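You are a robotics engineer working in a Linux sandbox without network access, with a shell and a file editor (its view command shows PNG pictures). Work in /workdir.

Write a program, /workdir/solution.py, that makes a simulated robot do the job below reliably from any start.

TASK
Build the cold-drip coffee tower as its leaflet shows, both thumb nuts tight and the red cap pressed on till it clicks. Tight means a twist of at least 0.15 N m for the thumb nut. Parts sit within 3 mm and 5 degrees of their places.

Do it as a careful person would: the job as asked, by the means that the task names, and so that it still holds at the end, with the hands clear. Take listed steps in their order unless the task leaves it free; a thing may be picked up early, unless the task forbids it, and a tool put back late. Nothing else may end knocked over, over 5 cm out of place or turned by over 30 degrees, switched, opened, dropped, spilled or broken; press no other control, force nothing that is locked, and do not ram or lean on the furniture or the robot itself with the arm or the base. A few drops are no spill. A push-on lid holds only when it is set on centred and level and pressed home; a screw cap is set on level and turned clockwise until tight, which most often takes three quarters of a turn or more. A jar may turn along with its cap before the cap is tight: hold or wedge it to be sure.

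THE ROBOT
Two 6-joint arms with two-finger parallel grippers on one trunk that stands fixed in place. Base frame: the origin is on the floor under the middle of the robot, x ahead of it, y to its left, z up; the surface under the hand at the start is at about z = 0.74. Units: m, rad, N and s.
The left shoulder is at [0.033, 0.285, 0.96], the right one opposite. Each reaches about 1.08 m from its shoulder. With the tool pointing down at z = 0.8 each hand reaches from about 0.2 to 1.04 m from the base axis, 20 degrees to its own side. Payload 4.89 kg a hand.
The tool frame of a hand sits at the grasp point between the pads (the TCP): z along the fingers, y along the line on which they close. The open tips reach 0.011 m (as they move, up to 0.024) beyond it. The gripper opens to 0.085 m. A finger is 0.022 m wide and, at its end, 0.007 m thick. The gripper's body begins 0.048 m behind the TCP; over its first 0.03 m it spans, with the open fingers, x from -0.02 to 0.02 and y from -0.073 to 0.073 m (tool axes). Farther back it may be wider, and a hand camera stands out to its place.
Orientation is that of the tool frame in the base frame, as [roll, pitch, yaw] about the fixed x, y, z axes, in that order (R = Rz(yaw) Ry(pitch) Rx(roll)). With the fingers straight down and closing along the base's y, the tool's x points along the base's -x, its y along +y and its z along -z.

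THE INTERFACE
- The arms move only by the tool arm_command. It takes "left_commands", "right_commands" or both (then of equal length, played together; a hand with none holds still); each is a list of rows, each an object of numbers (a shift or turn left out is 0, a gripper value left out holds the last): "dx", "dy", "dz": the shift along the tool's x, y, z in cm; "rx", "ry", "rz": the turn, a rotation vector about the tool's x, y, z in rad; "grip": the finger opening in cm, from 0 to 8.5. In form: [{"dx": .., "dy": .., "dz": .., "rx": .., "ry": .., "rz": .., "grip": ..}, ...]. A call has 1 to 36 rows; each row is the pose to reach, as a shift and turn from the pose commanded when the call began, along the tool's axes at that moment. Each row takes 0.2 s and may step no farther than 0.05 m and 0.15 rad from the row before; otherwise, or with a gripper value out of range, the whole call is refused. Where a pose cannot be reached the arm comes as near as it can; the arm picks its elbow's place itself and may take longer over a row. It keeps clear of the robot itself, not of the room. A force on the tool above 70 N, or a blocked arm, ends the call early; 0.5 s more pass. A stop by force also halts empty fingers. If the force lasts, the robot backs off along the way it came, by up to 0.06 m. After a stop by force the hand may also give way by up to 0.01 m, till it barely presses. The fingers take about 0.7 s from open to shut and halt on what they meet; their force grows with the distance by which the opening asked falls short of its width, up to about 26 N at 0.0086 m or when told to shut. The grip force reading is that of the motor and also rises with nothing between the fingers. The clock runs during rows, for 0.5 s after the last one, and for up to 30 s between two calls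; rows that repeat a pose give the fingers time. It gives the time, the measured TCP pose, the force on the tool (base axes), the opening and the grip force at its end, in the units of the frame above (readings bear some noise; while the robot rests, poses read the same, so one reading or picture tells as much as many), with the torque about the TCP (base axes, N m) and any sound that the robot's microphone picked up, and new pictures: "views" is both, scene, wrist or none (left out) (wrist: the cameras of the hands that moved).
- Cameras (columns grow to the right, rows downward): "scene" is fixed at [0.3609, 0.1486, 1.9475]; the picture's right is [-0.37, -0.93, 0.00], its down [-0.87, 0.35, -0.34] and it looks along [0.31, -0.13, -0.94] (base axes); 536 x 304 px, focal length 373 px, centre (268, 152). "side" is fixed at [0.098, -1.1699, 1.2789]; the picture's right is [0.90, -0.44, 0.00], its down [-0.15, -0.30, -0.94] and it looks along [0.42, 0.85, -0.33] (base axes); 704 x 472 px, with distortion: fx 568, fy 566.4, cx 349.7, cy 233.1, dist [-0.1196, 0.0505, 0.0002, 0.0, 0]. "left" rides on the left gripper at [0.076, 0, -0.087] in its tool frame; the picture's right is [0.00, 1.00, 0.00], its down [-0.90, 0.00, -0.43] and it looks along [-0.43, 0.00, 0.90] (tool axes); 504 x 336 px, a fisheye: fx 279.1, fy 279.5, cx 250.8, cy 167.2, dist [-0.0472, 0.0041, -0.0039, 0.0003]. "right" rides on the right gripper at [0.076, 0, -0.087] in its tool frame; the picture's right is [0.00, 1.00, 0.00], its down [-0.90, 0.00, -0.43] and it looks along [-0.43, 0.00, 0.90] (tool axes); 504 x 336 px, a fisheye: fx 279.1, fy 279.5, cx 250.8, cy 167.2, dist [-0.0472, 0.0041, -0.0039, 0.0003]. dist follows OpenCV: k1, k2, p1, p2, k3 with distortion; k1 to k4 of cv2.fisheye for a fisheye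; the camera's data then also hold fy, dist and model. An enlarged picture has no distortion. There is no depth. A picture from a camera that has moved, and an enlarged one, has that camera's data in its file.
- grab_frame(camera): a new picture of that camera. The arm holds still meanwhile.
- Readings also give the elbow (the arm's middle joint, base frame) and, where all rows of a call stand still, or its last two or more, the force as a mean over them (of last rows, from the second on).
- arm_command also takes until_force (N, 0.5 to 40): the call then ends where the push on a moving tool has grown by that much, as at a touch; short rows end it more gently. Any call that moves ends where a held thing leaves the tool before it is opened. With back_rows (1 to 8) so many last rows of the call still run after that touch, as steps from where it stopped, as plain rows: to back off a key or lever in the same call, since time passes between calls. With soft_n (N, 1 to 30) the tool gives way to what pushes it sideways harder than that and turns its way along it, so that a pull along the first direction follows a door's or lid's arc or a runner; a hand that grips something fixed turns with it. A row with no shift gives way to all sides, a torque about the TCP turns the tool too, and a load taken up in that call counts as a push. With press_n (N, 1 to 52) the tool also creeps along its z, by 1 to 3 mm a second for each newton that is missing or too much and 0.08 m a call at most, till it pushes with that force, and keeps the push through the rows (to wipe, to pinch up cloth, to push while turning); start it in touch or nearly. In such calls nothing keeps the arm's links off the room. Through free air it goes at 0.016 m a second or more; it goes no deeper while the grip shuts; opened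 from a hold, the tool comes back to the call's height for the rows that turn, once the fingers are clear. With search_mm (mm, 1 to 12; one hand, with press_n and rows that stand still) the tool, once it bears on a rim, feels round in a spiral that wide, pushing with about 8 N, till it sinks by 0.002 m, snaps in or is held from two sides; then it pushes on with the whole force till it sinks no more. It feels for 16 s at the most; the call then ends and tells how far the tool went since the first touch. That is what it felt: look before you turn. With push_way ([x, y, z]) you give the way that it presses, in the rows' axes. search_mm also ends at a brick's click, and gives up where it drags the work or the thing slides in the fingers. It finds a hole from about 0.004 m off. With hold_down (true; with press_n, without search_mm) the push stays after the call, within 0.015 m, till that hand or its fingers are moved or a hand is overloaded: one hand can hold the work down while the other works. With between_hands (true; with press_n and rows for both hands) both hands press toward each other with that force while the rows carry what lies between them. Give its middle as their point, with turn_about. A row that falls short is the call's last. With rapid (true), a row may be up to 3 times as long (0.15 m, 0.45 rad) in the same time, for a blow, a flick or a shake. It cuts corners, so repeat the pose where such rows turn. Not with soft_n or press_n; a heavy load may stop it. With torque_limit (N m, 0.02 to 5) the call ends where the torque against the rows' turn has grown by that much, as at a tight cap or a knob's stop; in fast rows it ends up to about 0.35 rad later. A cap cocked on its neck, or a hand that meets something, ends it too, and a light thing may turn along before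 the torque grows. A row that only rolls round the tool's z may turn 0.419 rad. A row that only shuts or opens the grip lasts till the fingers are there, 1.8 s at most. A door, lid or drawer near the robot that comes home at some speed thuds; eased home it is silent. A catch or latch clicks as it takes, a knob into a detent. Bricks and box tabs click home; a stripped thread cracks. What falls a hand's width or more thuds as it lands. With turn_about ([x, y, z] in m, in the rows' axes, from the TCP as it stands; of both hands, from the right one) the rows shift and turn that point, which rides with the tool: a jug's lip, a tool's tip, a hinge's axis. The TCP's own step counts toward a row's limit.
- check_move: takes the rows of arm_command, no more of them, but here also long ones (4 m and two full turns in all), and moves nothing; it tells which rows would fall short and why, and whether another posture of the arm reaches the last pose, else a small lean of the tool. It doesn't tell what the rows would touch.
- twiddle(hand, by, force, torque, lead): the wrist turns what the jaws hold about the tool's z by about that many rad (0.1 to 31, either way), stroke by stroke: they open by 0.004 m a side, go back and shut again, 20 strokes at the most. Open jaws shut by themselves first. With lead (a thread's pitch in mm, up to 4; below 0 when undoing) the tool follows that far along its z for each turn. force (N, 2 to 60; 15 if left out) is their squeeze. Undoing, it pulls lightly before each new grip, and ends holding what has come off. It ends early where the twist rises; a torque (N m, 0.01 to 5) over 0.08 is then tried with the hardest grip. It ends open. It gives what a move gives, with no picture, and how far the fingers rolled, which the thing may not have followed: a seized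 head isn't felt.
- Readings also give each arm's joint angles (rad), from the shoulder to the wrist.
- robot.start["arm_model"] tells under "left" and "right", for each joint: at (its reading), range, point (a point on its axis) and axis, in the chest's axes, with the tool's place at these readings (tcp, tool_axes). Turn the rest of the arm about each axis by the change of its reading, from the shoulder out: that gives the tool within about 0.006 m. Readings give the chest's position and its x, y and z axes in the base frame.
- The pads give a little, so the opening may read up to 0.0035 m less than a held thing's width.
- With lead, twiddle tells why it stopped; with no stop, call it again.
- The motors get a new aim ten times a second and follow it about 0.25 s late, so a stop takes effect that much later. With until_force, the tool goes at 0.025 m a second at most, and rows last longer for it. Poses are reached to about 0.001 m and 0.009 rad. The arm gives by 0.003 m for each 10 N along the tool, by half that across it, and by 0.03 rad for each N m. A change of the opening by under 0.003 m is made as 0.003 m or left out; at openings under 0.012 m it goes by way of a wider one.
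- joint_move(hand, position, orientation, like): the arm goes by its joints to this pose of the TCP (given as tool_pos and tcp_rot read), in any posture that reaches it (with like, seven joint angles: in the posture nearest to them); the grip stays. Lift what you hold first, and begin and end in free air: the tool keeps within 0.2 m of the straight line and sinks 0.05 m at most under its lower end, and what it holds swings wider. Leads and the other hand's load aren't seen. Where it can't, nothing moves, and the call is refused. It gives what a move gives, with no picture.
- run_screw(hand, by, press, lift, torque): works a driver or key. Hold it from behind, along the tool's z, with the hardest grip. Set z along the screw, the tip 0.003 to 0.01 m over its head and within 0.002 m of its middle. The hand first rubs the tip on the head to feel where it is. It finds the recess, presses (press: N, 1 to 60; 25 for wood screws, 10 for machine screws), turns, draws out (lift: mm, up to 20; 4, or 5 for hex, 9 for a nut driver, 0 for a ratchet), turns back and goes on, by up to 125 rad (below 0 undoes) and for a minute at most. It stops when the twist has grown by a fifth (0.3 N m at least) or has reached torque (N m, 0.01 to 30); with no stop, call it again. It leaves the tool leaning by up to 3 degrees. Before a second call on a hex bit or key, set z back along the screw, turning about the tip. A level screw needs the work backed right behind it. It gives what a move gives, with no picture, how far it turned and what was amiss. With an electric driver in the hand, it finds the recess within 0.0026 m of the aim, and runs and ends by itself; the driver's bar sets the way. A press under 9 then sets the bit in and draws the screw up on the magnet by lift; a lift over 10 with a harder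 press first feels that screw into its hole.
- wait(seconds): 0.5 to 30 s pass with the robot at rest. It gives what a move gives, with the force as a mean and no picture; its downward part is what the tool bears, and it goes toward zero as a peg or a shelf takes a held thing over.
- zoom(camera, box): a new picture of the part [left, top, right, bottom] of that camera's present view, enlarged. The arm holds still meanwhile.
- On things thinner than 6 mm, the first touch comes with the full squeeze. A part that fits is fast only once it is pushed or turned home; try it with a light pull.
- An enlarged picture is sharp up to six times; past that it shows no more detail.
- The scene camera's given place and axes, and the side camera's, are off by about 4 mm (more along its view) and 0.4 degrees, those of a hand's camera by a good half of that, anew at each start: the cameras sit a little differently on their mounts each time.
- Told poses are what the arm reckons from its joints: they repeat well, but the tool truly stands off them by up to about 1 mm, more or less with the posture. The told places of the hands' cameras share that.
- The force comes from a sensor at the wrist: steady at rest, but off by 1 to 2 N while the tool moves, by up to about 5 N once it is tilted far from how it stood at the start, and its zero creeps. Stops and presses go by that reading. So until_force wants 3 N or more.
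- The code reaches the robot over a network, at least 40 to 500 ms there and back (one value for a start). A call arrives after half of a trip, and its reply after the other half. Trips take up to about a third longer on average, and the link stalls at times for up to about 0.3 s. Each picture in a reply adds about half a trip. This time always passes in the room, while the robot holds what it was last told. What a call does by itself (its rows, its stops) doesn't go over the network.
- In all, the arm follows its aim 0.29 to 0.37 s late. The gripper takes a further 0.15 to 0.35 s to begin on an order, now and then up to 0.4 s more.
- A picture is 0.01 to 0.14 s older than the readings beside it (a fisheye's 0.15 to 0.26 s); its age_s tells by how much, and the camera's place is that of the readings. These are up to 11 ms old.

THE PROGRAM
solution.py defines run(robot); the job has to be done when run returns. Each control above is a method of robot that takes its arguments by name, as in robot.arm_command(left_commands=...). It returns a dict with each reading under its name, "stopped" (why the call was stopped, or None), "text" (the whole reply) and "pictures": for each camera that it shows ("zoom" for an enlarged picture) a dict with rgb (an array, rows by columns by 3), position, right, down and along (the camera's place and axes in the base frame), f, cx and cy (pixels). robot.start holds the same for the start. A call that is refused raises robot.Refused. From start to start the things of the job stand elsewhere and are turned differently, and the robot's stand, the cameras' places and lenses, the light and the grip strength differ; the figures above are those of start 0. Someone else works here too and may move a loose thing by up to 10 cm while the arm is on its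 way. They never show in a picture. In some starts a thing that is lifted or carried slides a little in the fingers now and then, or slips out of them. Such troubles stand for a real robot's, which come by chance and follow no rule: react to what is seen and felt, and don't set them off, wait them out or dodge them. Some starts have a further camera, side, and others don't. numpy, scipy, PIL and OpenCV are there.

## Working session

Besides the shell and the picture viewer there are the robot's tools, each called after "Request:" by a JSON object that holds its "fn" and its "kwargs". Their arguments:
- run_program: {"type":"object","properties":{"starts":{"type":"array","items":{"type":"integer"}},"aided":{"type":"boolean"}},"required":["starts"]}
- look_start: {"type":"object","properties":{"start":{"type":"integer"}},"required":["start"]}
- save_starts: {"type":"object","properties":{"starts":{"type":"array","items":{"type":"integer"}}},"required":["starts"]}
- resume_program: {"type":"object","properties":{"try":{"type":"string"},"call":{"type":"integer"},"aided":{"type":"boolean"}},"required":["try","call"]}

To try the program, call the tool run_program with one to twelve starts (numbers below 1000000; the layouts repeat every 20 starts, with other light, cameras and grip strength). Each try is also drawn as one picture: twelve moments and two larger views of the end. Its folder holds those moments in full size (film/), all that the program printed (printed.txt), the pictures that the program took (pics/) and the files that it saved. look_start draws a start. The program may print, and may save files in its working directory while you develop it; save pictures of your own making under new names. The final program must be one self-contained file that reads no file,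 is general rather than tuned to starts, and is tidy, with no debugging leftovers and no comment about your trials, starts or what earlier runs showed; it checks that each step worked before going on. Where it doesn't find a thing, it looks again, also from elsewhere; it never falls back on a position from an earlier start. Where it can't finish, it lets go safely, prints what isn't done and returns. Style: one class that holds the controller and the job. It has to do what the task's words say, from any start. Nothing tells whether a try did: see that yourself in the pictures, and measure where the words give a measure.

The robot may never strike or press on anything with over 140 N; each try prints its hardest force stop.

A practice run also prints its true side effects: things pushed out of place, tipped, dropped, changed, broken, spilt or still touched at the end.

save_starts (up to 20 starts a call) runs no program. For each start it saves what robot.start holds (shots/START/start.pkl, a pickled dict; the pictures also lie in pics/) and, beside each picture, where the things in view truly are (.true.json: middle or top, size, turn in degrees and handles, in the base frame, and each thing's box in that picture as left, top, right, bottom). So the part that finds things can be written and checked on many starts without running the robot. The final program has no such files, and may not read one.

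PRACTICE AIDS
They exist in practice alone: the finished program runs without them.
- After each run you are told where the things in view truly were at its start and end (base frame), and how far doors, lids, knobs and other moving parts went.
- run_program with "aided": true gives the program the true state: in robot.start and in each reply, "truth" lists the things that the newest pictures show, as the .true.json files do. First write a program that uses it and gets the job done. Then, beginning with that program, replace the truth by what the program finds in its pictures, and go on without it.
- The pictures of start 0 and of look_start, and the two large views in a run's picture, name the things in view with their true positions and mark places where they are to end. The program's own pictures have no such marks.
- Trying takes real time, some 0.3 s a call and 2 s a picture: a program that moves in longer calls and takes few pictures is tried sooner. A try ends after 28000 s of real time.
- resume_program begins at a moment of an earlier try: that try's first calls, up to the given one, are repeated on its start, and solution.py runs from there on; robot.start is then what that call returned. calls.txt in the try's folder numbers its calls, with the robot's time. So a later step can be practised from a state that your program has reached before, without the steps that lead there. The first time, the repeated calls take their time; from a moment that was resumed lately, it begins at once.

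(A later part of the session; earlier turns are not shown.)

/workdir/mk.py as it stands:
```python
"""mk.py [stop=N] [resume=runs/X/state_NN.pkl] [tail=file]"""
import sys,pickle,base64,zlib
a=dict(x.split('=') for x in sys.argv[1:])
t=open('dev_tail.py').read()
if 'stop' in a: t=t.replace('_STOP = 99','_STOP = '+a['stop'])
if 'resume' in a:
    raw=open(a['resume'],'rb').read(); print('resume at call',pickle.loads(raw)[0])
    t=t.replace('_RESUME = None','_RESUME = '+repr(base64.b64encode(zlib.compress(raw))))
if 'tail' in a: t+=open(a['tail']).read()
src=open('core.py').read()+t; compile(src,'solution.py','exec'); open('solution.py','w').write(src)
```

```bash
cd /workdir && wc -l core.py dev_tail.py drop.py mk.py && sed -n 1,420p core.py
```

```text
 1543 core.py
  113 dev_tail.py
   24 drop.py
   10 mk.py
 1690 total
"""Builds the cold-drip coffee tower of the leaflet, guided by the two hand cameras.

Every part is known by its shape. Its pose comes from laying that shape's edges on enlarged
pictures; grasps and paths are planned on a height map of all things found. Poses are 4 x 4
matrices in the robot's base frame, in metres; shapes are drawn in millimetres.
"""
from collections import Counter
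from functools import lru_cache
from itertools import compress, product
from types import SimpleNamespace as Record

import cv2
import numpy as np
from scipy import fft, ndimage, optimize
from scipy.spatial.transform import Rotation

MM = 1e-3
TABLE = 0.74
SIDES = {'left': 1, 'right': -1}
CAMERA = np.array([[0, -0.9026, -0.4305, 0.0755], [1, 0, 0, 0],
                   [0, -0.4305, 0.9026, -0.0877], [0, 0, 0, 1]])
DOWN = np.diag([-1.0, 1, -1, 1])
TIPS = [(0, 0), (0.11, 0), (-0.11, 0), (0, 0.2), (0, -0.2), (0.24, 0), (-0.24, 0)]
CELL, CELLS, CORNER = 0.002, (384, 720), np.array([0.34, -0.68])


def lathed(*profile, x=0, solid=True):
    """A round piece about the upright through x, from (radius, height) pairs."""
    return Record(round=True, x=x, stretch=0, solid=solid, profile=np.array(profile, float))


def hole(*profile, x=0):
    return lathed(*profile, x=x, solid=False)


def squared(*profile, x=0, stretch=0, solid=True):
    """A square piece or hole from (half width, height) pairs, drawn out along x by stretch."""
    return Record(round=False, x=x, stretch=stretch, solid=solid, profile=np.array(profile, float))


# A piece with one pair only is a line on the surface.
SHAPES = {
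    'tray': [squared((133, 0), (133, 12), stretch=30), squared((129.5, 12), stretch=30)],
    'base': [squared((61.5, 8), (61.5, 21.6), stretch=42.5), lathed((37.5, 22), (37.5, 26)), hole((35, 22), (35, 26)),
             *[squared((5.9, 22), (5.9, 43), (4.8, 46), x=x) for x in (74, -74)]],
    'pale shelf': [squared((28.9, 0), (28.9, 12), stretch=63), hole((20.2, 0), (20.2, 12)),
                   *[hole((4.85, 0), (4.85, 12), x=x) for x in (74, -74)]],
    'dark shelf': [squared((28.9, 0), (28.9, 12), stretch=63), hole((17.2, 0), (17.2, 12)),
                   *[squared((6.8, 0), (6.8, 12), x=x, solid=False) for x in (74, -74)]],
    'blue glass': [lathed((19.5, 0), (19.5, 22.8), (28, 22.8), (28, 102)), hole((25, 26), (25, 102))],
    'amber glass': [lathed((16.5, 0), (16.5, 23.2), (28, 23.2), (28, 88)), hole((25, 26), (25, 88))],
    'lid': [lathed((24.4, 0), (24.4, 8.1), (29, 8.1), (29, 16.8), (27.8, 18)), hole((4.95, 0), (4.95, 18))],
    'collar': [lathed((20.4, 0), (20.4, 8), (24, 8), (25.1, 8.9), (25.1, 17.9), (24.1, 19)),
               hole((9, 0), (9, 14.9), (13, 19))],
    'spreader': [lathed((24.4, 0), (24.4, 6.6), (27.9, 6.6), (27.9, 20)), hole((25.2, 10.2), (25.2, 20)),
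                 hole((20.5, 0), (20.5, 7)), *[lathed((ring + side, 10.2)) for ring in (7, 13, 19) for side in (-0.87, 0.87)]],
    'lower post': [squared((11.95, 0), (11.95, 107.9), (6, 107.9), (6, 139.6), (4.5, 142))],
    'upper post': [squared((11.95, 0), (11.95, 100)), lathed((4, 100), (4, 121.6), (3, 123))],
    'cap': [lathed((10.4, 0), (10.4, 13.5), (10.75, 15.4), (9.55, 17.2)), hole((4.5, 0), (4.5, 10))],
    'valve': [lathed((2.9, 0), (5.3, 1.9), (5.3, 28.4), (10.9, 28.4), (10.9, 33), (4, 33), (4, 128.7), (2.8, 130))],
    'nut': [lathed((8.6, 0), (8.95, 0.55), (8.95, 3.9), (12.2, 3.9), (12.7, 4.95), (12.7, 15.2), (12.2, 16.15)),
            hole((5.15, 0), (4.35, 0.8), (4.4, 15.6), (4.75, 16.15))],
    'filter': [lathed((22.6, 0), (24, 1.4), (24, 4.2), (22.6, 5.8), (2.5, 5.8), (2.5, 45.2), (6.5, 45.2),
                      (6.5, 56.4), (5, 58))],
    'carafe': [lathed((33.1, 0), (33.1, 46), (24.1, 64.3), (24.1, 80)), lathed((21.1, 80))],
}

# Logarithms of red over green, blue over green and brightness, each against the trays'.
COLOURS = {
    'pale shelf': (0.16, -0.21, -0.1), 'dark shelf': (0.11, -0.03, -0.5),
    'blue glass': (-0.17, 0.2, -0.35), 'amber glass': (0.24, -0.14, -0.55),
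    'lid': (0.19, -0.24, -0.25), 'collar': (-0.03, 0.07, -0.85), 'spreader': (-0.01, 0.02, -0.2),
    'lower post': (0.09, -0.1, -0.65), 'upper post': (0.13, -0.21, -0.35),
    'cap': (0.66, 0.05, -0.45), 'valve': (0.13, -0.34, -0.4), 'nut': (0.11, -0.44, -0.4),
    'filter': (-0.01, 0.02, 0.0), 'carafe': (-0.05, 0.02, -0.1),
}

# The width between the fingers, and the heights of the fingertips, the preferred one first.
GRIPS = {
    'pale shelf': (58, 2, 5), 'dark shelf': (58, 2, 5), 'blue glass': (56, 77), 'amber glass': (56, 63),
    'lid': (58, 9.5), 'collar': (50, 9.5), 'spreader': (56, 9.5), 'lower post': (24, 86),
    'upper post': (24, 78), 'cap': (21.5, 5, 9.5), 'valve': (8, 112), 'nut': (25, 5, 9.5),
    'filter': (13, 47), 'carafe': (48, 66.5),
}

# For a thing that has fallen over: its tilt in degrees, and the width and the ends of its handle.
FALLEN = {
    'blue glass': (90, 56, 35, 95), 'amber glass': (90, 56, 35, 82), 'lid': (80, 58, 8, 17),
    'collar': (80, 50, 9, 18), 'spreader': (80, 56, 7, 20), 'lower post': (90, 24, 25, 100),
    'upper post': (90, 24, 25, 95), 'cap': (90, 21.5, 0, 16), 'valve': (94, 8, 38, 128),
    'nut': (90, 25, 4, 15), 'filter': (108, 5, 9, 41), 'carafe': (90, 66, 5, 45),
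}

# How far above its seat a part rests before it is screwed or pressed home.
LEAD_INS = {'nut': 0.0065, 'cap': 0.011}

# The leaflet: the part, the hand, its place along the base, its foot's height, the steps it sits on.
STEPS = [Record(number=number, kind=kind, hand=hand, x=x * MM, z=z * MM, on=on)
         for number, (kind, hand, x, z, *on) in enumerate([
    ('base', None, 0, 0), ('carafe', 'left', 0, 22, 0), ('collar', 'left', 0, 94, 1),
    ('lower post', 'right', 74, 22, 0), ('lower post', 'right', -74, 22, 0),
    ('dark shelf', 'right', 0, 130, 3, 4), ('amber glass', 'left', 0, 120, 5),
    ('filter', 'left', 0, 146, 6), ('spreader', 'left', 0, 201, 6),
    ('upper post', 'right', 74, 142, 3), ('upper post', 'right', -74, 142, 4),
    ('pale shelf', 'right', 0, 242, 9, 10), ('nut', 'right', 74, 254, 9), ('nut', 'right', -74, 254, 10),
    ('blue glass', 'left', 0, 232, 11), ('valve', 'left', 0, 230, 14), ('lid', 'left', 0, 326, 14, 15),
    ('cap', 'right', 0, 348, 15)])]


def shift(x=0.0, y=0.0, z=0.0):
    pose = np.eye(4)
    pose[:3, 3] = x, y, z
    return pose


def turn(x=0.0, y=0.0, z=0.0):
    pose = np.eye(4)
    pose[:3, :3] = Rotation.from_rotvec([x, y, z]).as_matrix()
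    return pose


def nudged(pose, change):
    """The pose shifted by change[:3] and turned about its origin by change[3:], in base axes."""
    moved = turn(*change[3:]) @ pose
    moved[:3, 3] = pose[:3, 3] + change[:3]
    return moved


def difference(pose, origin):
    """The change that nudges origin to pose."""
    spin = Rotation.from_matrix(pose[:3, :3] @ origin[:3, :3].T).as_rotvec()
    return np.r_[pose[:3, 3] - origin[:3, 3], spin]


def carried(pose, points):
    """Points of a pose's own frame in the outer one; pose may be a stack of poses."""
    return points @ np.swapaxes(pose[..., :3, :3], -1, -2) + pose[..., None, :3, 3]


def hand_pose(point, heading, lean=0.0):
    """A tool that points down at point, camera behind, its fingers leaning toward heading."""
    return shift(*point) @ turn(z=heading) @ turn(y=-lean) @ DOWN


def fingertip(opening):
    """How far the fingertips reach beyond the tool point at this opening."""
    return np.sqrt(0.0572 ** 2 - (opening / 2 - 0.005) ** 2) - 0.0321


def hand_boxes(opening):
    """Low and high corners of the boxes that make up a hand, in the tool frame."""
    half, end = opening / 2 / MM, fingertip(opening) / MM
    finger = np.array([[(-11, half, end - 38), (11, half + 7, end)],
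                       [(-8, half + 7, end - 38), (8, half + 14, end - 6)],
                       [(-14, half, end - 60), (14, half + 31, end - 40)]])
    body = [[(-20, -72, -95), (20, 72, -48)], [(-53, -38, -190), (38, 38, -88)],
            [(38, -15, -130), (97, 15, -88)], [(-60, -60, -300), (60, 60, -190)]]
    return np.sort(np.vstack([finger, finger * [1, -1, 1], body]), axis=1) * MM


@lru_cache
def hand_points(opening):
    """Points all over a hand's surface, in the tool frame."""
    points = []
    for low, high in hand_boxes(opening):
        step = np.clip(np.max(high - low) / 12, 0.003, 0.008)
        axes = [np.linspace(a, b, int((b - a) / step) + 2) for a, b in zip(low, high)]
        grid = np.stack(np.meshgrid(*axes), -1).reshape(-1, 3)
        points.append(grid[((grid == low) | (grid == high)).any(1)])
    return np.vstack(points)


def stroke(start, end, step):
    """Points along a straight edge, each with the edge's direction."""
    span = np.subtract(end, start)
    count = int(np.linalg.norm(span) / step) + 1
    points = start + (np.arange(count)[:, None] + 0.5) / count * span
    return np.c_[points, np.tile(span / (np.linalg.norm(span) + 1e-9), (count, 1))]


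def corners(piece, radius, z):
    return [(piece.x + a * (radius + piece.stretch), b * radius, z)
            for a, b in ((1, 1), (-1, 1), (-1, -1), (1, -1))]


def girdle(piece, radius, z, step):
    """Points round a piece at one height, each with the edge's direction."""
    if not piece.round:
        ends = corners(piece, radius, z)
        return np.vstack([stroke(ends[i - 1], ends[i], step) for i in range(4)])
    angle = np.linspace(0, 2 * np.pi, max(12, int(2 * np.pi * radius / step)), endpoint=False)
    cos, sin = np.cos(angle), np.sin(angle)
    return np.c_[piece.x + radius * cos, radius * sin, 0 * cos + z, -sin, cos, 0 * cos]


@lru_cache
def surface(kind, step):
    """Points all over a kind of thing, step millimetres apart, in metres."""
    rings = []
    for piece in SHAPES[kind]:
        line = np.vstack([(0, piece.profile[0, 1]), piece.profile, (0, piece.profile[-1, 1])])
        for start, end in zip(line, line[1:]):
            for radius, z in np.linspace(start, end, int(np.hypot(*(end - start)) / step) + 2):
                rings.append(girdle(piece, radius, z, step)[:, :3])
    return np.vstack(rings) * MM


def middle_of(thing):
    return carried(thing.pose, surface(thing.kind, 5)).mean(0)


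def cells_of(points):
    """Where points lie in the maps of the table."""
    cells = np.clip(np.rint((points[..., :2] - CORNER) / CELL), 0, np.subtract(CELLS, 1)).astype(int)
    return cells[..., 0], cells[..., 1]


def widened(heights, cells):
    return cv2.dilate(heights, cv2.getStructuringElement(cv2.MORPH_ELLIPSE, (2 * cells + 1,) * 2))


def headroom(heights, poses, points):
    """How far the points stay above a map of heights, for each pose that carries them."""
    points = carried(poses, points)
    return (points[..., 2] - heights[cells_of(points)]).min(-1)


def spins(kind):
    """The turns about its upright that leave a kind of thing looking the same."""
    piece = SHAPES[kind][0]
    count = 24 if piece.round else 2 if piece.stretch else 4
    return np.array([turn(z=2 * np.pi * i / count) for i in range(count)])


def grips(kind):
    """The ways to hold a kind of thing: cost, tool pose in its frame, width and opening."""
    width, *tips = np.array(GRIPS[kind]) * MM
    leans = [0] if kind in ('filter', 'nut') else [0, -0.25, 0.25, -0.5, 0.5, -0.75]
    offsets = [0, 0.02, -0.02, 0.04, -0.04, 0.055, -0.055] if 'shelf' in kind else [0]
    holds = [(4 * abs(lean) + 2 * lean + 60 * abs(x), width, x, 0, lean) for lean, x in product(leans, offsets)]
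    if 'shelf' in kind:
        # With no room on one side, a finger goes into the middle hole.
        inner = np.sqrt(SHAPES[kind][1].profile[0, 0] ** 2 - 11 ** 2) * MM
        holds += [(7, width / 2 - inner, 0, side * (width / 2 + inner) / 2, 0) for side in (1, -1)]
    return [Record(cost=cost + rank + 2 * (gap < 0.01), width=width, opening=width + gap,
                   pose=hand_pose([x, y, tip + 0.011 * abs(lean)], 0, lean) @ shift(z=-fingertip(width)))
            for cost, width, x, y, lean in holds for rank, tip in enumerate(tips) for gap in (0.014, 0.008)]


@lru_cache
def side_grips(kind):
    """Like grips, for a thing that lies on its side or on its head."""
    if kind not in FALLEN:
        return []
    width, low, high = np.array(FALLEN[kind][1:]) * MM
    handle = np.outer(np.arange(low, high, MM), [0, 0, 1])
    boxes = hand_boxes(width + 0.004) + np.outer([-2, 2], [MM, 0, MM])
    places, found = np.linspace(low - 0.008, high + 0.008, 7 + int((high - low) / 0.015)), []
    for lean, place, depth in product((0.3, 0.5, 0.65, 0.8, 0.95, 1.25, 1.57, 1.9, 2.2, 2.35, 2.5, 2.8, np.pi),
                                      places, np.arange(-7, 15, 3) * MM):
        pose = hand_pose([0, 0, place], 0, lean) @ shift(z=depth - fingertip(width))
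        points = carried(np.linalg.inv(pose), surface(kind, 3))[:, None]
        x, _, z = carried(np.linalg.inv(pose), handle).T
        held = handle[(abs(x) < 0.01) & (z < fingertip(width) - MM), 2]
        if len(held) >= 6 and not ((points > boxes[:, 0]) & (points < boxes[:, 1])).all(2).any():
            cost = 0.25 * max(18 - len(held), 0) + 40 * abs(held.mean() - handle[:, 2].mean()) - 60 * depth + 1
            found += [Record(cost=cost + 2 * (gap < 0.01) + 0.3 * (roll == 0), pose=pose @ turn(z=roll),
                             width=width, opening=width + gap) for gap in (0.014, 0.008) for roll in (0, np.pi)]
    return found


def tilts(kind):
    """The tilts at which a kind of thing can rest: upright, on its side, on its head."""
    if kind not in FALLEN:
        return [0.0]
    tilt, width, *_ = FALLEN[kind]
    return [0.0, np.radians(tilt), np.pi][:3 if SHAPES[kind][0].round and width > 20 else 2]


def settled(kind, pose, level):
    """The pose, raised or lowered till the thing's lowest point is at this level."""
    return shift(z=level - carried(pose, surface(kind, 5))[:, 2].min()) @ pose


def rests(kind, tilt, level):
    """A kind of thing at rest over the origin, in all the headings that show it differently."""
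    piece, points = SHAPES[kind][0], carried(turn(y=tilt), surface(kind, 5))
    pose = settled(kind, shift(x=-(points[:, 0].min() + points[:, 0].max()) / 2) @ turn(y=tilt), level)
    step = np.clip(0.008 / np.ptp(points[:, :2], axis=0).max(), 0.035, 0.14)
    period = 2 * np.pi if 0 < tilt < np.pi else step if piece.round else 2 * np.pi / len(spins(kind))
    return [turn(z=heading) @ pose for heading in np.arange(0, period, step)]


def attitudes(kind):
    """A kind of thing with its middle over the origin and its foot on the table, however it may have landed."""
    points = surface(kind, 5)
    step = np.clip(0.012 / np.ptp(points, axis=0).max(), 0.09, 0.25)
    if kind in FALLEN:
        turns = [turn(z=heading) @ turn(y=tilt) for tilt in np.linspace(0, np.pi, 2 * int(np.pi / 2 / step) + 3)
                 for heading in np.linspace(0, 2 * np.pi, int(2 * np.pi * np.sin(tilt) / step) + 1, endpoint=False)]
    else:
        turns = [turn(z=heading) @ turn(roll, pitch) for heading in np.arange(0, np.pi, step)
                 for roll in (-0.5, -0.25, 0, 0.25, 0.5) for pitch in (-0.2, -0.1, 0, 0.1, 0.2)]
    return [settled(kind, turned @ shift(*-points.mean(0)), TABLE) for turned in turns]


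def rocked(kind, pose, along, across):
    """The resting pose tipped about its middle, along and across its heading."""
    points, sideways = carried(pose, surface(kind, 5)), pose[:3, 1]
    middle = shift(*points.mean(0))
    tipped = middle @ turn(*along * sideways + across * np.cross(sideways, [0, 0, 1])) @ np.linalg.inv(middle)
    return settled(kind, tipped @ pose, points[:, 2].min())


def spans(boxes, eye, points):
    """Where the lines from the eye (0) to the points (1) enter and leave each box."""
    crossings = (boxes - eye) / (points - eye + 1e-12)[:, None, None]
    return crossings.min(2).max(2), crossings.max(2).min(2)


def hides(shape, points, eye):
    """Which points lie behind the shape for this eye; all in its own frame, in millimetres."""
    half, top = shape[0].profile[:, 0].max(), max(piece.profile[-1, 1] for piece in shape)
    box = np.array([[-half - shape[0].stretch, -half, 0], [half + shape[0].stretch, half, top]])
    entry, leave = spans(box[None], eye, points)
    entry, leave = np.maximum(entry, 0), np.minimum(leave, 1)
    marks = leave + (entry - leave) * np.r_[0.004, 0.01, 0.02, np.linspace(0.035, 0.98, 34)]
    x, y, z = np.moveaxis(eye + (points - eye)[:, None] * marks[..., None], 2, 0)
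    filled = np.zeros(x.shape, bool)
    for piece in shape:
        radii, heights = piece.profile.T
        if len(radii) > 1:
            skin = 0.12 if piece.solid else -0.12
            along = abs(x - piece.x) - piece.stretch
            out = np.hypot(along, y) if piece.round else np.maximum(along, abs(y))
            wall = np.interp(z, heights + 1e-6 * np.arange(len(radii)), radii)
            filled[(out < wall - skin) & (z > heights[0] + skin) & (z < heights[-1] - skin)] = piece.solid
    return (filled & (entry < leave)).any(1)


def outline(shape, eye, step):
    """The edges that this eye sees of a shape: points in metres, and their directions."""
    edges = []
    for piece in shape:
        edges += [girdle(piece, radius, z, step) for radius, z in piece.profile]
        for (r0, z0), (r1, z1) in zip(piece.profile, piece.profile[1:]):
            if z1 - z0 < 3.5 or not piece.solid:
                continue
            if not piece.round:
                edges += [stroke(a, b, step)
                          for a, b in zip(corners(piece, r0, z0), corners(piece, r1, z1))]
                continue
            away = np.hypot(eye[0] - piece.x, eye[1]) + 1e-6
            cosine = (r0 + (r1 - r0) * (eye[2] - z0) / (z1 - z0)) / away
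            for side in (1, -1) if abs(cosine) < 1 else ():
                angle = np.arctan2(eye[1], eye[0] - piece.x) + side * np.arccos(cosine)
                cos, sin = np.cos(angle), np.sin(angle)
                edges.append(stroke((piece.x + r0 * cos, r0 * sin, z0),
                                    (piece.x + r1 * cos, r1 * sin, z1), step))
    edges = np.vstack(edges)
    edges = edges[~hides(shape, edges[:, :3], eye)]
    return edges[:, :3] * MM, edges[:, 3:]


@lru_cache(2000)
def far_outline(kind, *direction):
    """The outline of a kind of thing for an eye some way off in this direction of its own frame."""
    middle = surface(kind, 5).mean(0) / MM
    return outline(SHAPES[kind], middle + 350 * np.array(direction) / np.linalg.norm(direction) + 0.1, 1.5)


def cast(eye, points, level):
    """Where the lines from the eye through the points meet a level."""
    rays = points - eye
    return eye[:2] + rays[:, :2] / np.minimum(rays[:, 2:], -1e-6) * (level - eye[2])


def raised(layer, image, level, corner=CORNER, cells=CELLS):
    """An image of a chart's layer as a map of the table, for things at this level."""
    grow = (layer.eye[2] - TABLE) / (layer.eye[2] - level)
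    start = (layer.eye[:2] + (corner - layer.eye[:2]) * grow - layer.corner) / MM
    mapping = np.array([[grow * CELL / MM, 0, start[1]], [0, grow * CELL / MM, start[0]]])
    return cv2.warpAffine(image, mapping, cells[::-1], flags=cv2.WARP_INVERSE_MAP | cv2.INTER_LINEAR)


def peaks(scores, apart, count):
    """The cells of a map's highest peaks."""
    cells = np.argwhere(scores == ndimage.maximum_filter(scores, apart))
    return cells[np.argsort(-scores[tuple(cells.T)])[:count]]


def likeness(kind, colours):
    """How much colours are like that of a kind of thing, from 0 to 1."""
    return (1 + (((colours - COLOURS[kind]) / [0.06, 0.06, 0.2]) ** 2).sum(-1) / 8) ** -2


def best_slide(motion, strengths, reach):
    """The level shift within reach that lays most edge points on edges of the pictures."""
    width = strengths.shape[1] // 2
    pixels = max(1.5, width / 20)
    blurred = ndimage.gaussian_filter1d(np.pad(strengths, ((0, 0), (1, 1))), 0.6 * pixels, axis=1)
    blurred[:, [0, -1]] = 0
    count = int(reach * np.percentile(abs(motion[:, :2]), 90) / pixels) + 1
    slides = np.stack(np.meshgrid(*[np.linspace(-reach, reach, 2 * count + 1)] * 2), -1).reshape(-1, 2)
    columns = np.clip(np.rint(slides @ motion[:, :2].T).astype(int) + width + 1, 0, 2 * width + 2)
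    scores = blurred[np.arange(len(blurred)), columns].sum(1) * (1 - 0.1 * ((slides / reach) ** 2).sum(1))
    return np.r_[slides[scores.argmax()], 0, 0, 0, 0]


def fisheye(tool, points):
    """Roughly where the camera of a hand at this pose shows the points."""
    rays = carried(np.linalg.inv(tool @ CAMERA), points)
    out = np.hypot(rays[:, 0], rays[:, 1]) + 1e-9
    angle = np.arctan2(out, rays[:, 2])
    return rays[:, :2] * (279.3 * angle * (1 - 0.047 * angle ** 2) / out)[:, None] + [251, 167]


def arm_state(hand, poses):
    """The arm's spare reach, its wrist's roll and points of its wrist at these tool poses."""
    side, along = SIDES[hand], poses[..., :3, 2]
```

```bash
cd /workdir && sed -n 420,860p core.py
```

```text
    side, along = SIDES[hand], poses[..., :3, 2]
    shoulder = np.array([0.06, 0.42 * side, 0.96])
    wrist = poses[..., :3, 3] - 0.242 * along - shoulder
    span = np.maximum(np.hypot(wrist[..., 0], wrist[..., 1]), 0.14)
    plane = np.arctan2(wrist[..., 1], wrist[..., 0]) + side * np.arcsin(0.134 / span)
    across = np.stack([-np.sin(plane), np.cos(plane), 0 * plane], -1)
    link = np.cross(along, across)
    link /= np.linalg.norm(link, axis=-1, keepdims=True)
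    joints = np.stack([wrist - 0.1 * link + offset * side * across for offset in (0, 0.067, 0.134)], -2)
    return Record(spare=0.817 - np.linalg.norm(joints[..., 2, :], axis=-1), joints=joints + shoulder,
                  roll=np.arctan2((poses[..., :3, 1] * link).sum(-1), -(poses[..., :3, 0] * link).sum(-1)))


def reachable(hand, poses, margin=0.012):
    arm = arm_state(hand, poses)
    return (arm.spare > margin) & (abs(arm.roll) < 3.02 - 10 * margin)


def wrist_room(heights, hand, poses):
    """How far the wrist stays above a map of heights at these tool poses."""
    below = np.array([(x, y, -2.4) for x in range(-2, 3) for y in range(-2, 3)]) * 0.025
    points = arm_state(hand, poses).joints[..., None, :] + below
    return (points[..., 2] - heights[cells_of(points)]).min((-2, -1))


class TowerBuilder:
    """The controller and the job. A step that goes wrong raises RuntimeError and is tried again."""

    def __init__(self, robot):
        self.robot = robot
        self.readings = dict(robot.start)
        self.mounts = {hand: np.eye(4) for hand in SIDES}
        self.tints = {hand: np.zeros(3) for hand in SIDES}
        self.trays = {}
        self.middle = None
        self.things = []
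        self.tower = {}
        self.last_seen = {}
        self.failed_grips = []
        self.mistakes = []
        self.sounds = []
        self.load = None

    # ---- The robot ----

    def call(self, control, **arguments):
        reply = getattr(self.robot, control)(**arguments)
        self.readings.update(reply)
        self.sounds += [line for line in reply['text'].splitlines() if line.startswith('heard')]
        load = self.load
        if load:
            load.part.pose = self.tool(load.hand) @ load.offset
            if 'left the tool' in str(reply.get('stopped')) or self.opening(load.hand) < 0.4 * load.width:
                self.load = None
                self.forget(load.part)
                raise RuntimeError('it slipped out of the fingers')
        return reply

    def tool(self, hand):
        pose = shift(*self.readings[hand + '_tool_pos'])
        pose[:3, :3] = Rotation.from_euler('xyz', self.readings[hand + '_tcp_rot']).as_matrix()
        return pose

    def opening(self, hand):
        return float(np.clip(self.readings[hand + '_grip_width'], 0, 0.085))

    def follow(self, hand, poses, opening=None, **options):
        """Moves the tool through the poses, a row each; gives the reason if it was stopped."""
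        start = self.tool(hand)
        for first in range(0, len(poses), 22):
            back, rows = np.linalg.inv(start), []
            for start in poses[first:first + 22]:
                step = difference(back @ start, np.eye(4)) * [100, 100, 100, 1, 1, 1]
                rows.append(dict(zip(('dx', 'dy', 'dz', 'rx', 'ry', 'rz'), map(float, step))))
                if opening is not None:
                    rows[-1]['grip'] = float(opening * 100)
            stopped = self.call('arm_command', **{hand + '_commands': rows}, **options)['stopped']
            if stopped:
                return stopped
        return None

    def line(self, hand, goal):
        """Poses straight from the tool to goal, rolling the way round that the wrist allows."""
        start = self.tool(hand)
        change = start[:3, :3].T @ goal[:3, :3]
        roll = np.arctan2(change[1, 0] - change[0, 1], change[0, 0] + change[1, 1])
        way = difference(goal @ turn(z=-roll), start)
        for roll in (roll, roll - np.copysign(2 * np.pi, roll)):
            count = int(max(np.linalg.norm(way[:3]) * 100, np.linalg.norm(way[3:]) * 20, abs(roll) * 20))
            poses = np.array([nudged(start, way * t) @ turn(z=roll * t)
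                              for t in np.linspace(0, 1, count + 2)])
            if abs(np.diff(arm_state(hand, poses).roll)).max() < np.pi:
                break
        return poses

    def glide(self, hand, poses, opening=None):
        """Runs along densely set poses, easing in and out."""
        poses = [self.tool(hand), *poses[1:]]
        steps = np.array([difference(b, a) for a, b in zip(poses, poses[1:])])
        rows = np.maximum(np.linalg.norm(steps[:, :3], axis=1) / 0.04,
                          np.linalg.norm(steps[:, 3:], axis=1) / 0.125)
        passed = np.r_[0, np.cumsum(rows + 1e-9)]
        count = int(np.ceil(passed[-1])) + 2
        pace = np.minimum(np.minimum(np.arange(count) + 1, np.arange(count, 0, -1)), 2.5)
        marks = np.interp(np.cumsum(pace) / pace.sum() * passed[-1], passed, np.arange(len(poses)))
        marks = np.minimum(marks, len(steps) - 1e-9)
        stopped = self.follow(hand, [nudged(poses[int(m)], steps[int(m)] * (m % 1)) for m in marks], opening)
        if stopped:
            raise RuntimeError(stopped)

    def move(self, hand, goal, opening=None):
        self.glide(hand, self.line(hand, goal), opening)

    def rise(self, hand, height):
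        self.move(hand, shift(z=height) @ self.tool(hand))

    def feel(self, hand, goal, step=0.004, force=4.5):
        """Goes straight to goal in short steps, but no farther than the first touch, which it tells."""
        start = self.tool(hand)
        way = difference(goal, start)
        count = int(max(np.linalg.norm(way[:3]) / step, np.linalg.norm(way[3:]) / 0.04)) + 1
        return self.follow(hand, [nudged(start, way * (i + 1) / count) for i in range(count)], until_force=force)

    def press(self, hand, force, **options):
        """Presses straight down for two seconds."""
        down = [float(value) for value in -self.tool(hand)[2, :3]]
        self.follow(hand, [self.tool(hand)] * 10, press_n=force, push_way=down, **options)

    def grip(self, hand, opening):
        self.follow(hand, [self.tool(hand)], opening)

    def bulk(self, hand, opening):
        """Points all over the hand and what it holds, in the tool frame."""
        points = hand_points(round(opening, 3))
        if self.load and self.load.hand == hand:
            return np.vstack([points, carried(self.load.offset, surface(self.load.part.kind, 4))])
        return points

    def obstacles(self, spared=None):
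        """A map of the heights of all that stands on the table, with the leaflet behind the trays."""
        held = self.load and self.load.part
        trays = self.heights(self.trays.values())
        trays[cv2.erode(trays, np.ones((5, 5))) > TABLE + 0.005] = TABLE + 0.004
        heights = np.maximum(trays, self.heights([thing for thing in self.things
                                                  if thing is not spared and thing is not held]))
        farthest = max((tray.pose[0, 3] for tray in self.trays.values()), default=1)
        behind = CORNER[0] + np.arange(CELLS[0]) * CELL - farthest
        return np.maximum(heights, TABLE + np.minimum(1.5 * (behind - 0.21), 0.26)[:, None]).astype(np.float32)

    def travel(self, hand, goal, opening=None):
        """Takes the hand over everything to goal, or to a safe height above it."""
        heights = np.maximum(widened(self.obstacles(), 7), TABLE + 0.11) + 0.015
        points = self.bulk(hand, max(opening or 0, self.opening(hand)))
        straight = self.line(hand, goal)
        count = np.arange(len(straight))
        inward = np.array([0.06, 0.42 * SIDES[hand]]) - straight[:, :2, 3]
        for bow in (0, 0.06, 0.12, 0.2):
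            poses = straight.copy()
            poses[:, :2, 3] += inward * bow * np.sin(np.pi * count / count[-1])[:, None]
            room = np.minimum(headroom(heights, poses, points), wrist_room(heights, hand, poses))
            safe = poses[:, 2, 3] - np.minimum(room, 0)
            crest = np.minimum(np.maximum.accumulate(safe), np.maximum.accumulate(safe[::-1])[::-1])
            poses[:, 2, 3] = (crest - 0.015 * np.maximum(abs(count - count[:, None]) - 2, 0)).max(1)
            if reachable(hand, poses[1:-1], 0.003).all():
                break
        climb, drop = poses[0, 2, 3] - straight[0, 2, 3], poses[-1, 2, 3] - safe[-1]
        if climb > 0.002:
            self.rise(hand, climb)
        self.glide(hand, poses, opening)
        if drop > 0.002:
            self.rise(hand, -drop)

    def park(self, hand):
        goal = hand_pose([0.45, 0.45 * SIDES[hand], 1.1], 0)
        if np.linalg.norm(difference(self.tool(hand), goal)) > 0.03:
            self.travel(hand, goal, 0.085)

    def make_way(self, hand):
        """Parks the other hand."""
        self.park(next(other for other in SIDES if other != hand))

    # ---- Pictures ----

    def enlarge(self, hand, box):
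        picture = self.call('zoom', camera=hand, box=[float(edge) for edge in box])['pictures']['zoom']
        return self.view(hand, picture)

    def view(self, hand, picture):
        told = shift(*picture['position'])
        axes = np.array([picture['right'], picture['down'], picture['along']]).T
        told[:3, :3] = Rotation.from_matrix(axes).as_matrix()
        lens = np.array([[picture['f'], 0, picture['cx'] - 0.5],
                         [0, picture.get('fy', picture['f']), picture['cy'] - 0.5], [0, 0, 1]])
        image = cv2.GaussianBlur(np.log(np.asarray(picture['rgb'], np.float32) + 25), (0, 0), 0.9)
        grain = 2.2 * np.percentile(np.linalg.norm(np.diff(cv2.blur(image, (1, 7)), axis=1), axis=2), 40) + 0.001
        return Record(hand=hand, told=told, lens=lens, image=image, grain=grain,
                      white=np.percentile(image[::4, ::4].mean(2), 80),
                      tool=self.tool(hand), opening=self.opening(hand))

    def look(self, hand, *things):
        """An enlarged picture that takes in these things."""
        pixels = fisheye(self.tool(hand), np.vstack([carried(thing.pose, surface(thing.kind, 10)) for thing in things]))
        low, high = np.clip([pixels.min(0), pixels.max(0)], 0, [504, 336])
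        half = np.minimum(max(np.max(high - low) / 2 + 12, 42), [252, 168])
        middle = np.clip((low + high) / 2, half, [504, 336] - half)
        return self.enlarge(hand, np.r_[middle - half, middle + half])

    def circle(self, hand, things, stations=((0.09, -0.9), (0.09, 0.9))):
        """Pictures of the things from stations above them, each a distance and a roll of the hand."""
        self.make_way(hand)
        points = np.vstack([carried(thing.pose, surface(thing.kind, 5)) for thing in things])
        aim, views = [*points[:, :2].mean(0), points[:, 2].max()], []
        outward = np.arctan2(aim[1] - 0.42 * SIDES[hand], aim[0] - 0.06)
        for distance, roll in stations:
            poses = np.array([hand_pose(aim, outward, lean) @ shift(z=-distance) @ turn(z=roll)
                              for lean in np.arange(0, 0.8, 0.1)])
            self.travel(hand, poses[np.r_[reachable(hand, poses[:-1]), True].argmax()], 0.085)
            views.append(self.look(hand, *things))
        return views

    def camera(self, view):
        return view.told @ self.mounts[view.hand]

    def project(self, view, points):
        rays = carried(np.linalg.inv(self.camera(view)), points) @ view.lens.T
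        return rays[:, :2] / np.maximum(rays[:, 2:], 1e-6)

    def visible(self, thing, eye, tool, opening, step):
        """The edges of a thing that neither the fingers nor other things hide from the eye."""
        own_eye = carried(np.linalg.inv(thing.pose), eye[None])[0]
        points, ways = outline(SHAPES[thing.kind], own_eye / MM, step)
        points, ways = carried(thing.pose, points), ways @ thing.pose[:3, :3].T
        local = carried(np.linalg.inv(tool), np.vstack([points, eye]))
        entry, leave = spans(hand_boxes(opening)[:7], local[-1], local[:-1])
        hidden = ((entry < leave) & (entry < 0.995) & (leave > 0)).any(1)
        for other in self.things:
            near = np.linalg.norm(other.pose[:2, 3] - thing.pose[:2, 3]) < 0.25
            if near and other is not thing:
                local = carried(np.linalg.inv(other.pose), np.vstack([points, eye])) / MM
                hidden |= hides(SHAPES[other.kind], local[:-1], local[-1])
        return points[~hidden], ways[~hidden]

    def edges(self, view, thing, width):
        """Looks across each edge of the thing in a picture, width pixels to either side.

        Gives how far each edge point moves as the thing is nudged, in pixels, and the offsets
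        and strengths of the picture's own edges there.
        """
        eye = self.camera(view)[:3, 3]
        step = max(0.7, 5 * np.linalg.norm(middle_of(thing) - eye) / view.lens[0, 0] / MM)
        points, ways = self.visible(thing, eye, view.tool, view.opening, step)
        pixels = self.project(view, points)
        slopes = np.stack([self.project(view, points + axis * 1e-4) - pixels for axis in np.eye(3)], 2) / 1e-4
        along = np.einsum('nij,nj->ni', slopes, ways)
        lengths = np.linalg.norm(along, axis=1)
        kept = ((pixels > 3) & (pixels < np.array(view.image.shape[1::-1]) - 4)).all(1)
        kept &= np.diff(np.cumsum(lengths * step * MM) // 6, prepend=0) > 0
        if kept.sum() < 12:
            return None
        points, pixels, slopes, along = points[kept], pixels[kept], slopes[kept], along[kept] / lengths[kept, None]
        across = along[:, ::-1] * [-1, 1]
        motion = np.einsum('ni,nij->nj', across, slopes)
        probes = pixels[:, None] + across[:, None] * np.arange(-width - 1.5, width + 2)[:, None]
        colours = sum(cv2.remap(view.image, (probes + along[:, None] * k).astype(np.float32), None,
                                cv2.INTER_LINEAR, borderMode=cv2.BORDER_REPLICATE) for k in (-3, -1, 1, 3))
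        contrast = np.linalg.norm(np.diff(colours / 4, axis=1), axis=2)
        before, at, after = contrast[:, :-2], contrast[:, 1:-1], contrast[:, 2:]
        strengths = np.clip(1 - view.grain / (at + 1e-9), 0, 1) * (at >= before) * (at > after)
        fraction = 0.5 * (before - after) / np.minimum(before - 2 * at + after, -1e-9)
        offsets = np.arange(-width, width + 1) + np.clip(fraction, -0.5, 0.5)
        return np.c_[motion, np.cross(points - thing.pose[:3, 3], motion)], offsets, strengths

    def fit(self, thing, views, reach, spread):
        """Lays the thing's edges on the pictures, looking up to reach aside of its pose.

        spread tells how far its height and its tilt may be off. Updates the pose and gives, for
        points evenly spaced along the edges, how well the pictures confirm each, from 0 to 1.
        """
        expected = thing.pose
        stiffness = np.array([0.02, 0.02, spread[0], spread[1], spread[1], 0.1]) ** -2.0
        for stage in range(3):
            scale = max(view.lens[0, 0] / np.linalg.norm(view.told[:3, 3] - expected[:3, 3]) for view in views)
            width = int(reach * scale * 1.3) + 4
            found = [edges for edges in (self.edges(view, thing, width) for view in views) if edges]
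            if not found:
                thing.pose = expected
                return np.zeros(12)
            motion, offsets, strengths = map(np.vstack, zip(*found))
            change = best_slide(motion, strengths, reach) if stage < 2 else np.zeros(6)
            drift = difference(thing.pose, expected)
            for blur in np.geomspace(max(width / 8, 2), 0.8, 10):
                weights = strengths * np.exp(-0.5 * ((offsets - (motion @ change)[:, None]) / blur) ** 2)
                total = weights.sum(1)
                trust = motion.T * (total / (total + 0.25) * 30 / len(total))
                targets = (weights * offsets).sum(1) / (total + 1e-9)
                change = np.linalg.solve(trust @ motion + np.diag(stiffness), trust @ targets - stiffness * drift)
            thing.pose = nudged(thing.pose, change)
            reach /= 3
        near = abs(offsets - (motion @ change)[:, None]) < 1.3
        return np.minimum((strengths * near).max(1) / 0.4, 1)

    def best_fit(self, thing, views, reach, spread, starts):
        """Fits from several poses, favouring the first; keeps the best and gives its share of confirmed edges."""
        results = []
        for thing.pose in (starts[0], *starts):
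            support = self.fit(thing, views, reach, (spread[0], spread[1] if results else spread[1] / 8))
            on_table = settled(thing.kind, thing.pose, TABLE)
            if on_table[2, 3] > thing.pose[2, 3] + 0.0007:
                thing.pose = on_table
                support = self.fit(thing, views, reach / 2, (0.0002, spread[1] / 8))
            results.append(((support - 0.4 - 0.015 * min(len(results), 2)).sum(), support.mean(), thing.pose))
        _, quality, thing.pose = max(results, key=lambda result: result[0])
        return quality

    def confirm(self, thing, views, reach, spread, starts=()):
        """Tells whether the pictures show the thing near its pose, and refines the pose if so."""
        before = thing.pose
        shown = self.best_fit(thing, views, reach, spread, [before, *starts]) > 0.48
        if not shown:
            thing.pose = before
        return shown

    # ---- Finding things ----

    def layer(self, view):
        """A picture as it would lie on the table, by millimetres, with the edges that no known thing explains."""
        camera, (height, width) = self.camera(view), view.image.shape[:2]
        eye, frame = camera[:3, 3], np.array([*product((0, width), (0, height), [1])]) @ np.linalg.inv(view.lens).T
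        frame = np.clip(cast(eye, carried(camera, frame), TABLE), eye[:2] - 0.42, eye[:2] + 0.42)
        corner, size = frame.min(0), (np.ptp(frame, axis=0) / MM).astype(int) + 1
        plane = np.array([[0, MM, corner[0]], [MM, 0, corner[1]], [0, 0, TABLE], [0, 0, 1]])
        mapping = view.lens @ np.linalg.inv(camera)[:3] @ plane
        flat, seen = (cv2.warpPerspective(image, mapping, size[::-1], flags=cv2.WARP_INVERSE_MAP | cv2.INTER_LINEAR)
                      for image in (view.image, np.ones((height, width), np.float32)))
        seen = cv2.erode(seen, np.ones((7, 7)), borderValue=0) > 0.99

        def marked(points):
            marks = np.zeros(size, np.uint8)
            marks[tuple(np.clip(np.rint((cast(eye, points, TABLE) - corner) / MM), 0, size - 1).astype(int).T)] = 1
            return widened(marks, 2)

        dx, dy = cv2.Sobel(flat, -1, 0, 1), cv2.Sobel(flat, -1, 1, 0)
        power, covered = (dx * dx + dy * dy).sum(2), np.zeros(size, np.uint8)
        weight = seen / (power + 12 * np.median(power[seen]) + 1e-4)
        for thing in [*self.trays.values(), *self.things]:
            weight *= 1 - marked(self.visible(thing, eye, view.tool, view.opening, 1.5)[0])
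        for thing in self.things:
            covered |= marked(carried(thing.pose, surface(thing.kind, 3)))
        edges = np.dstack([(dx * dx - dy * dy).sum(2) * weight, 2 * (dx * dy).sum(2) * weight, seen])
        return Record(eye=eye, corner=corner, colours=self.colours(view, flat).astype(np.float16), covered=covered,
                      edges=cv2.GaussianBlur(edges.astype(np.float32), (0, 0), 1.0))

    def chart(self, views):
        return Record(views=views, layers=[self.layer(view) for view in views], spectra={})

    def spectrum(self, chart, level):
        """The spectrum of all the pictures' edges, taken to lie this many cells above the table."""
        if level not in chart.spectra:
            total = sum(raised(layer, layer.edges, TABLE + level * CELL) for layer in chart.layers)
            chart.spectra[level] = fft.fft2((total[..., 0] + 1j * total[..., 1]) / np.maximum(total[..., 2], 1))
        return chart.spectra[level]

    def guesses(self, chart, kind, rests, count):
        """The poses at which a shape's edges best match the chart, from its resting poses."""
        best, choice = np.zeros(CELLS), np.zeros(CELLS, int)
        for number, rest in enumerate(rests):
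            points, ways = outline(SHAPES[kind], np.linalg.inv(rest)[:3, 2] * 2000 + [0.1, 0, 0], 1.0)
            points, ways = carried(rest, points), ways @ rest[:3, :3].T
            cells = np.rint((points - [0, 0, TABLE]) / CELL).astype(int)
            cells[:, 2] = cells[:, 2] // 2 * 2
            normals = (ways[:, 1] - 1j * ways[:, 0]) ** 2
            total = 0
            for level in np.unique(cells[abs(normals) > 0.5, 2]):
                stencil, here = np.zeros(CELLS, np.complex64), cells[:, 2] == level
                np.add.at(stencil, tuple(cells[here, :2].T), normals[here])
                total = total + self.spectrum(chart, level) * fft.fft2(stencil).conj()
            match = fft.ifft2(total).real / abs(normals).sum()
            choice[match > best] = number
            best = np.maximum(best, match)
        return [(best[tuple(peak)], shift(*(CORNER + peak * CELL)) @ rests[choice[tuple(peak)]])
                for peak in peaks(best, 9, count)]

    def spots(self, chart, kind, count):
        """The places on the table with the most unexplained edges in the colour of a kind of thing."""
        total = 0
        for layer in chart.layers:
            alike = widened(likeness(kind, layer.colours).astype(np.float32), 2)
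            clear = layer.edges[..., 2] * (1 - 0.9 * layer.covered)
            signs = np.dstack([np.hypot(layer.edges[..., 0], layer.edges[..., 1]) * alike * clear, clear])
            total = total + raised(layer, signs.astype(np.float32), TABLE + 0.015)
        total = cv2.GaussianBlur(total, (0, 0), np.ptp(surface(kind, 5), axis=0).max() / 3.5 / CELL)
        places = CORNER + np.moveaxis(np.indices(CELLS), 0, 2) * CELL
        x, y = np.moveaxis(places - self.middle, 2, 0)
        scores = total[..., 0] / (total[..., 1] + 0.5) * self.nearness(kind, places) * (x > -0.22) * (abs(y) < 0.6)
        scores *= np.where(self.obstacles() < TABLE + 0.03, 1, np.where(x < 0.2, 0.5, 0.1))
        return [(scores[tuple(peak)], places[tuple(peak)]) for peak in peaks(scores, 21, count)]

    def matches(self, chart, kind, spot, count):
        """The poses near a spot, at any tilt, at which a shape's edges best match the chart."""
        level, lifts, size, reach = TABLE + 0.025, np.arange(0.001, 0.026, 0.006), 128, 24
        eyes, spectra, found = [], [], []
        for layer in chart.layers:
            edges = cv2.GaussianBlur(layer.edges, (0, 0), 1.2)
            maps = np.array([raised(layer, edges, level + lift, spot - size / 2 * CELL, (size, size)) for lift in lifts])
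            if maps[0, size // 2, size // 2, 2] > 0.5:
                eyes.append(layer.eye - [*spot, 0])
                spectra.append(fft.fft2(maps[..., 0] + 1j * maps[..., 1]))
        near, spectra = slice(size // 2 - reach, size // 2 + reach + 1), np.array(spectra)
        for pose in attitudes(kind) if eyes else ():
            stencils = np.zeros((len(eyes), size, size), np.complex64)
            for eye, stencil in zip(eyes, stencils):
                direction = (eye - [0, 0, level]) @ pose[:3, :3]
                points, ways = far_outline(kind, *np.rint(6 * direction / np.linalg.norm(direction)))
                places = cast(eye, carried(pose, points), level)
                ways = (cast(eye, carried(pose, points + ways * MM), level) - places) @ [-1j, 1] / MM
                np.add.at(stencil, tuple(np.rint(places / CELL).astype(int).T), ways ** 2 / (abs(ways) + 0.01))
            match = fft.ifft2((spectra * fft.fft2(stencils).conj()[:, None]).sum(0)).real[:, near, near]
            lift, *cell = np.unravel_index(match.argmax(), match.shape)
            found.append((match.max() / np.sqrt(abs(stencils).sum()),
                          shift(*spot + (np.array(cell) - reach) * CELL, lifts[lift]) @ pose))
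        best = []
        for match, pose in sorted(found, key=lambda entry: -entry[0]):
            if len(best) < count and all(np.linalg.norm(difference(pose, other) * [20, 20, 20, 1, 1, 0]) > 0.25
                                         for _, other in best):
                best.append((match, pose))
        return best

    def heights(self, things):
        """A map of how high these things stand."""
        heights = np.full(CELLS, TABLE, np.float32)
        for thing in things:
            points = carried(thing.pose, surface(thing.kind, 1.4))
            np.maximum.at(heights, cells_of(points), points[:, 2].astype(np.float32))
        return heights

    def colours(self, view, values):
        """Values of a picture as colours like those in COLOURS."""
        red, green, blue = np.moveaxis(values, -1, 0)
        return np.stack([red - green, blue - green, (red + green + blue) / 3 - view.white], -1) - self.tints[view.hand]

    def colour(self, views, thing):
```

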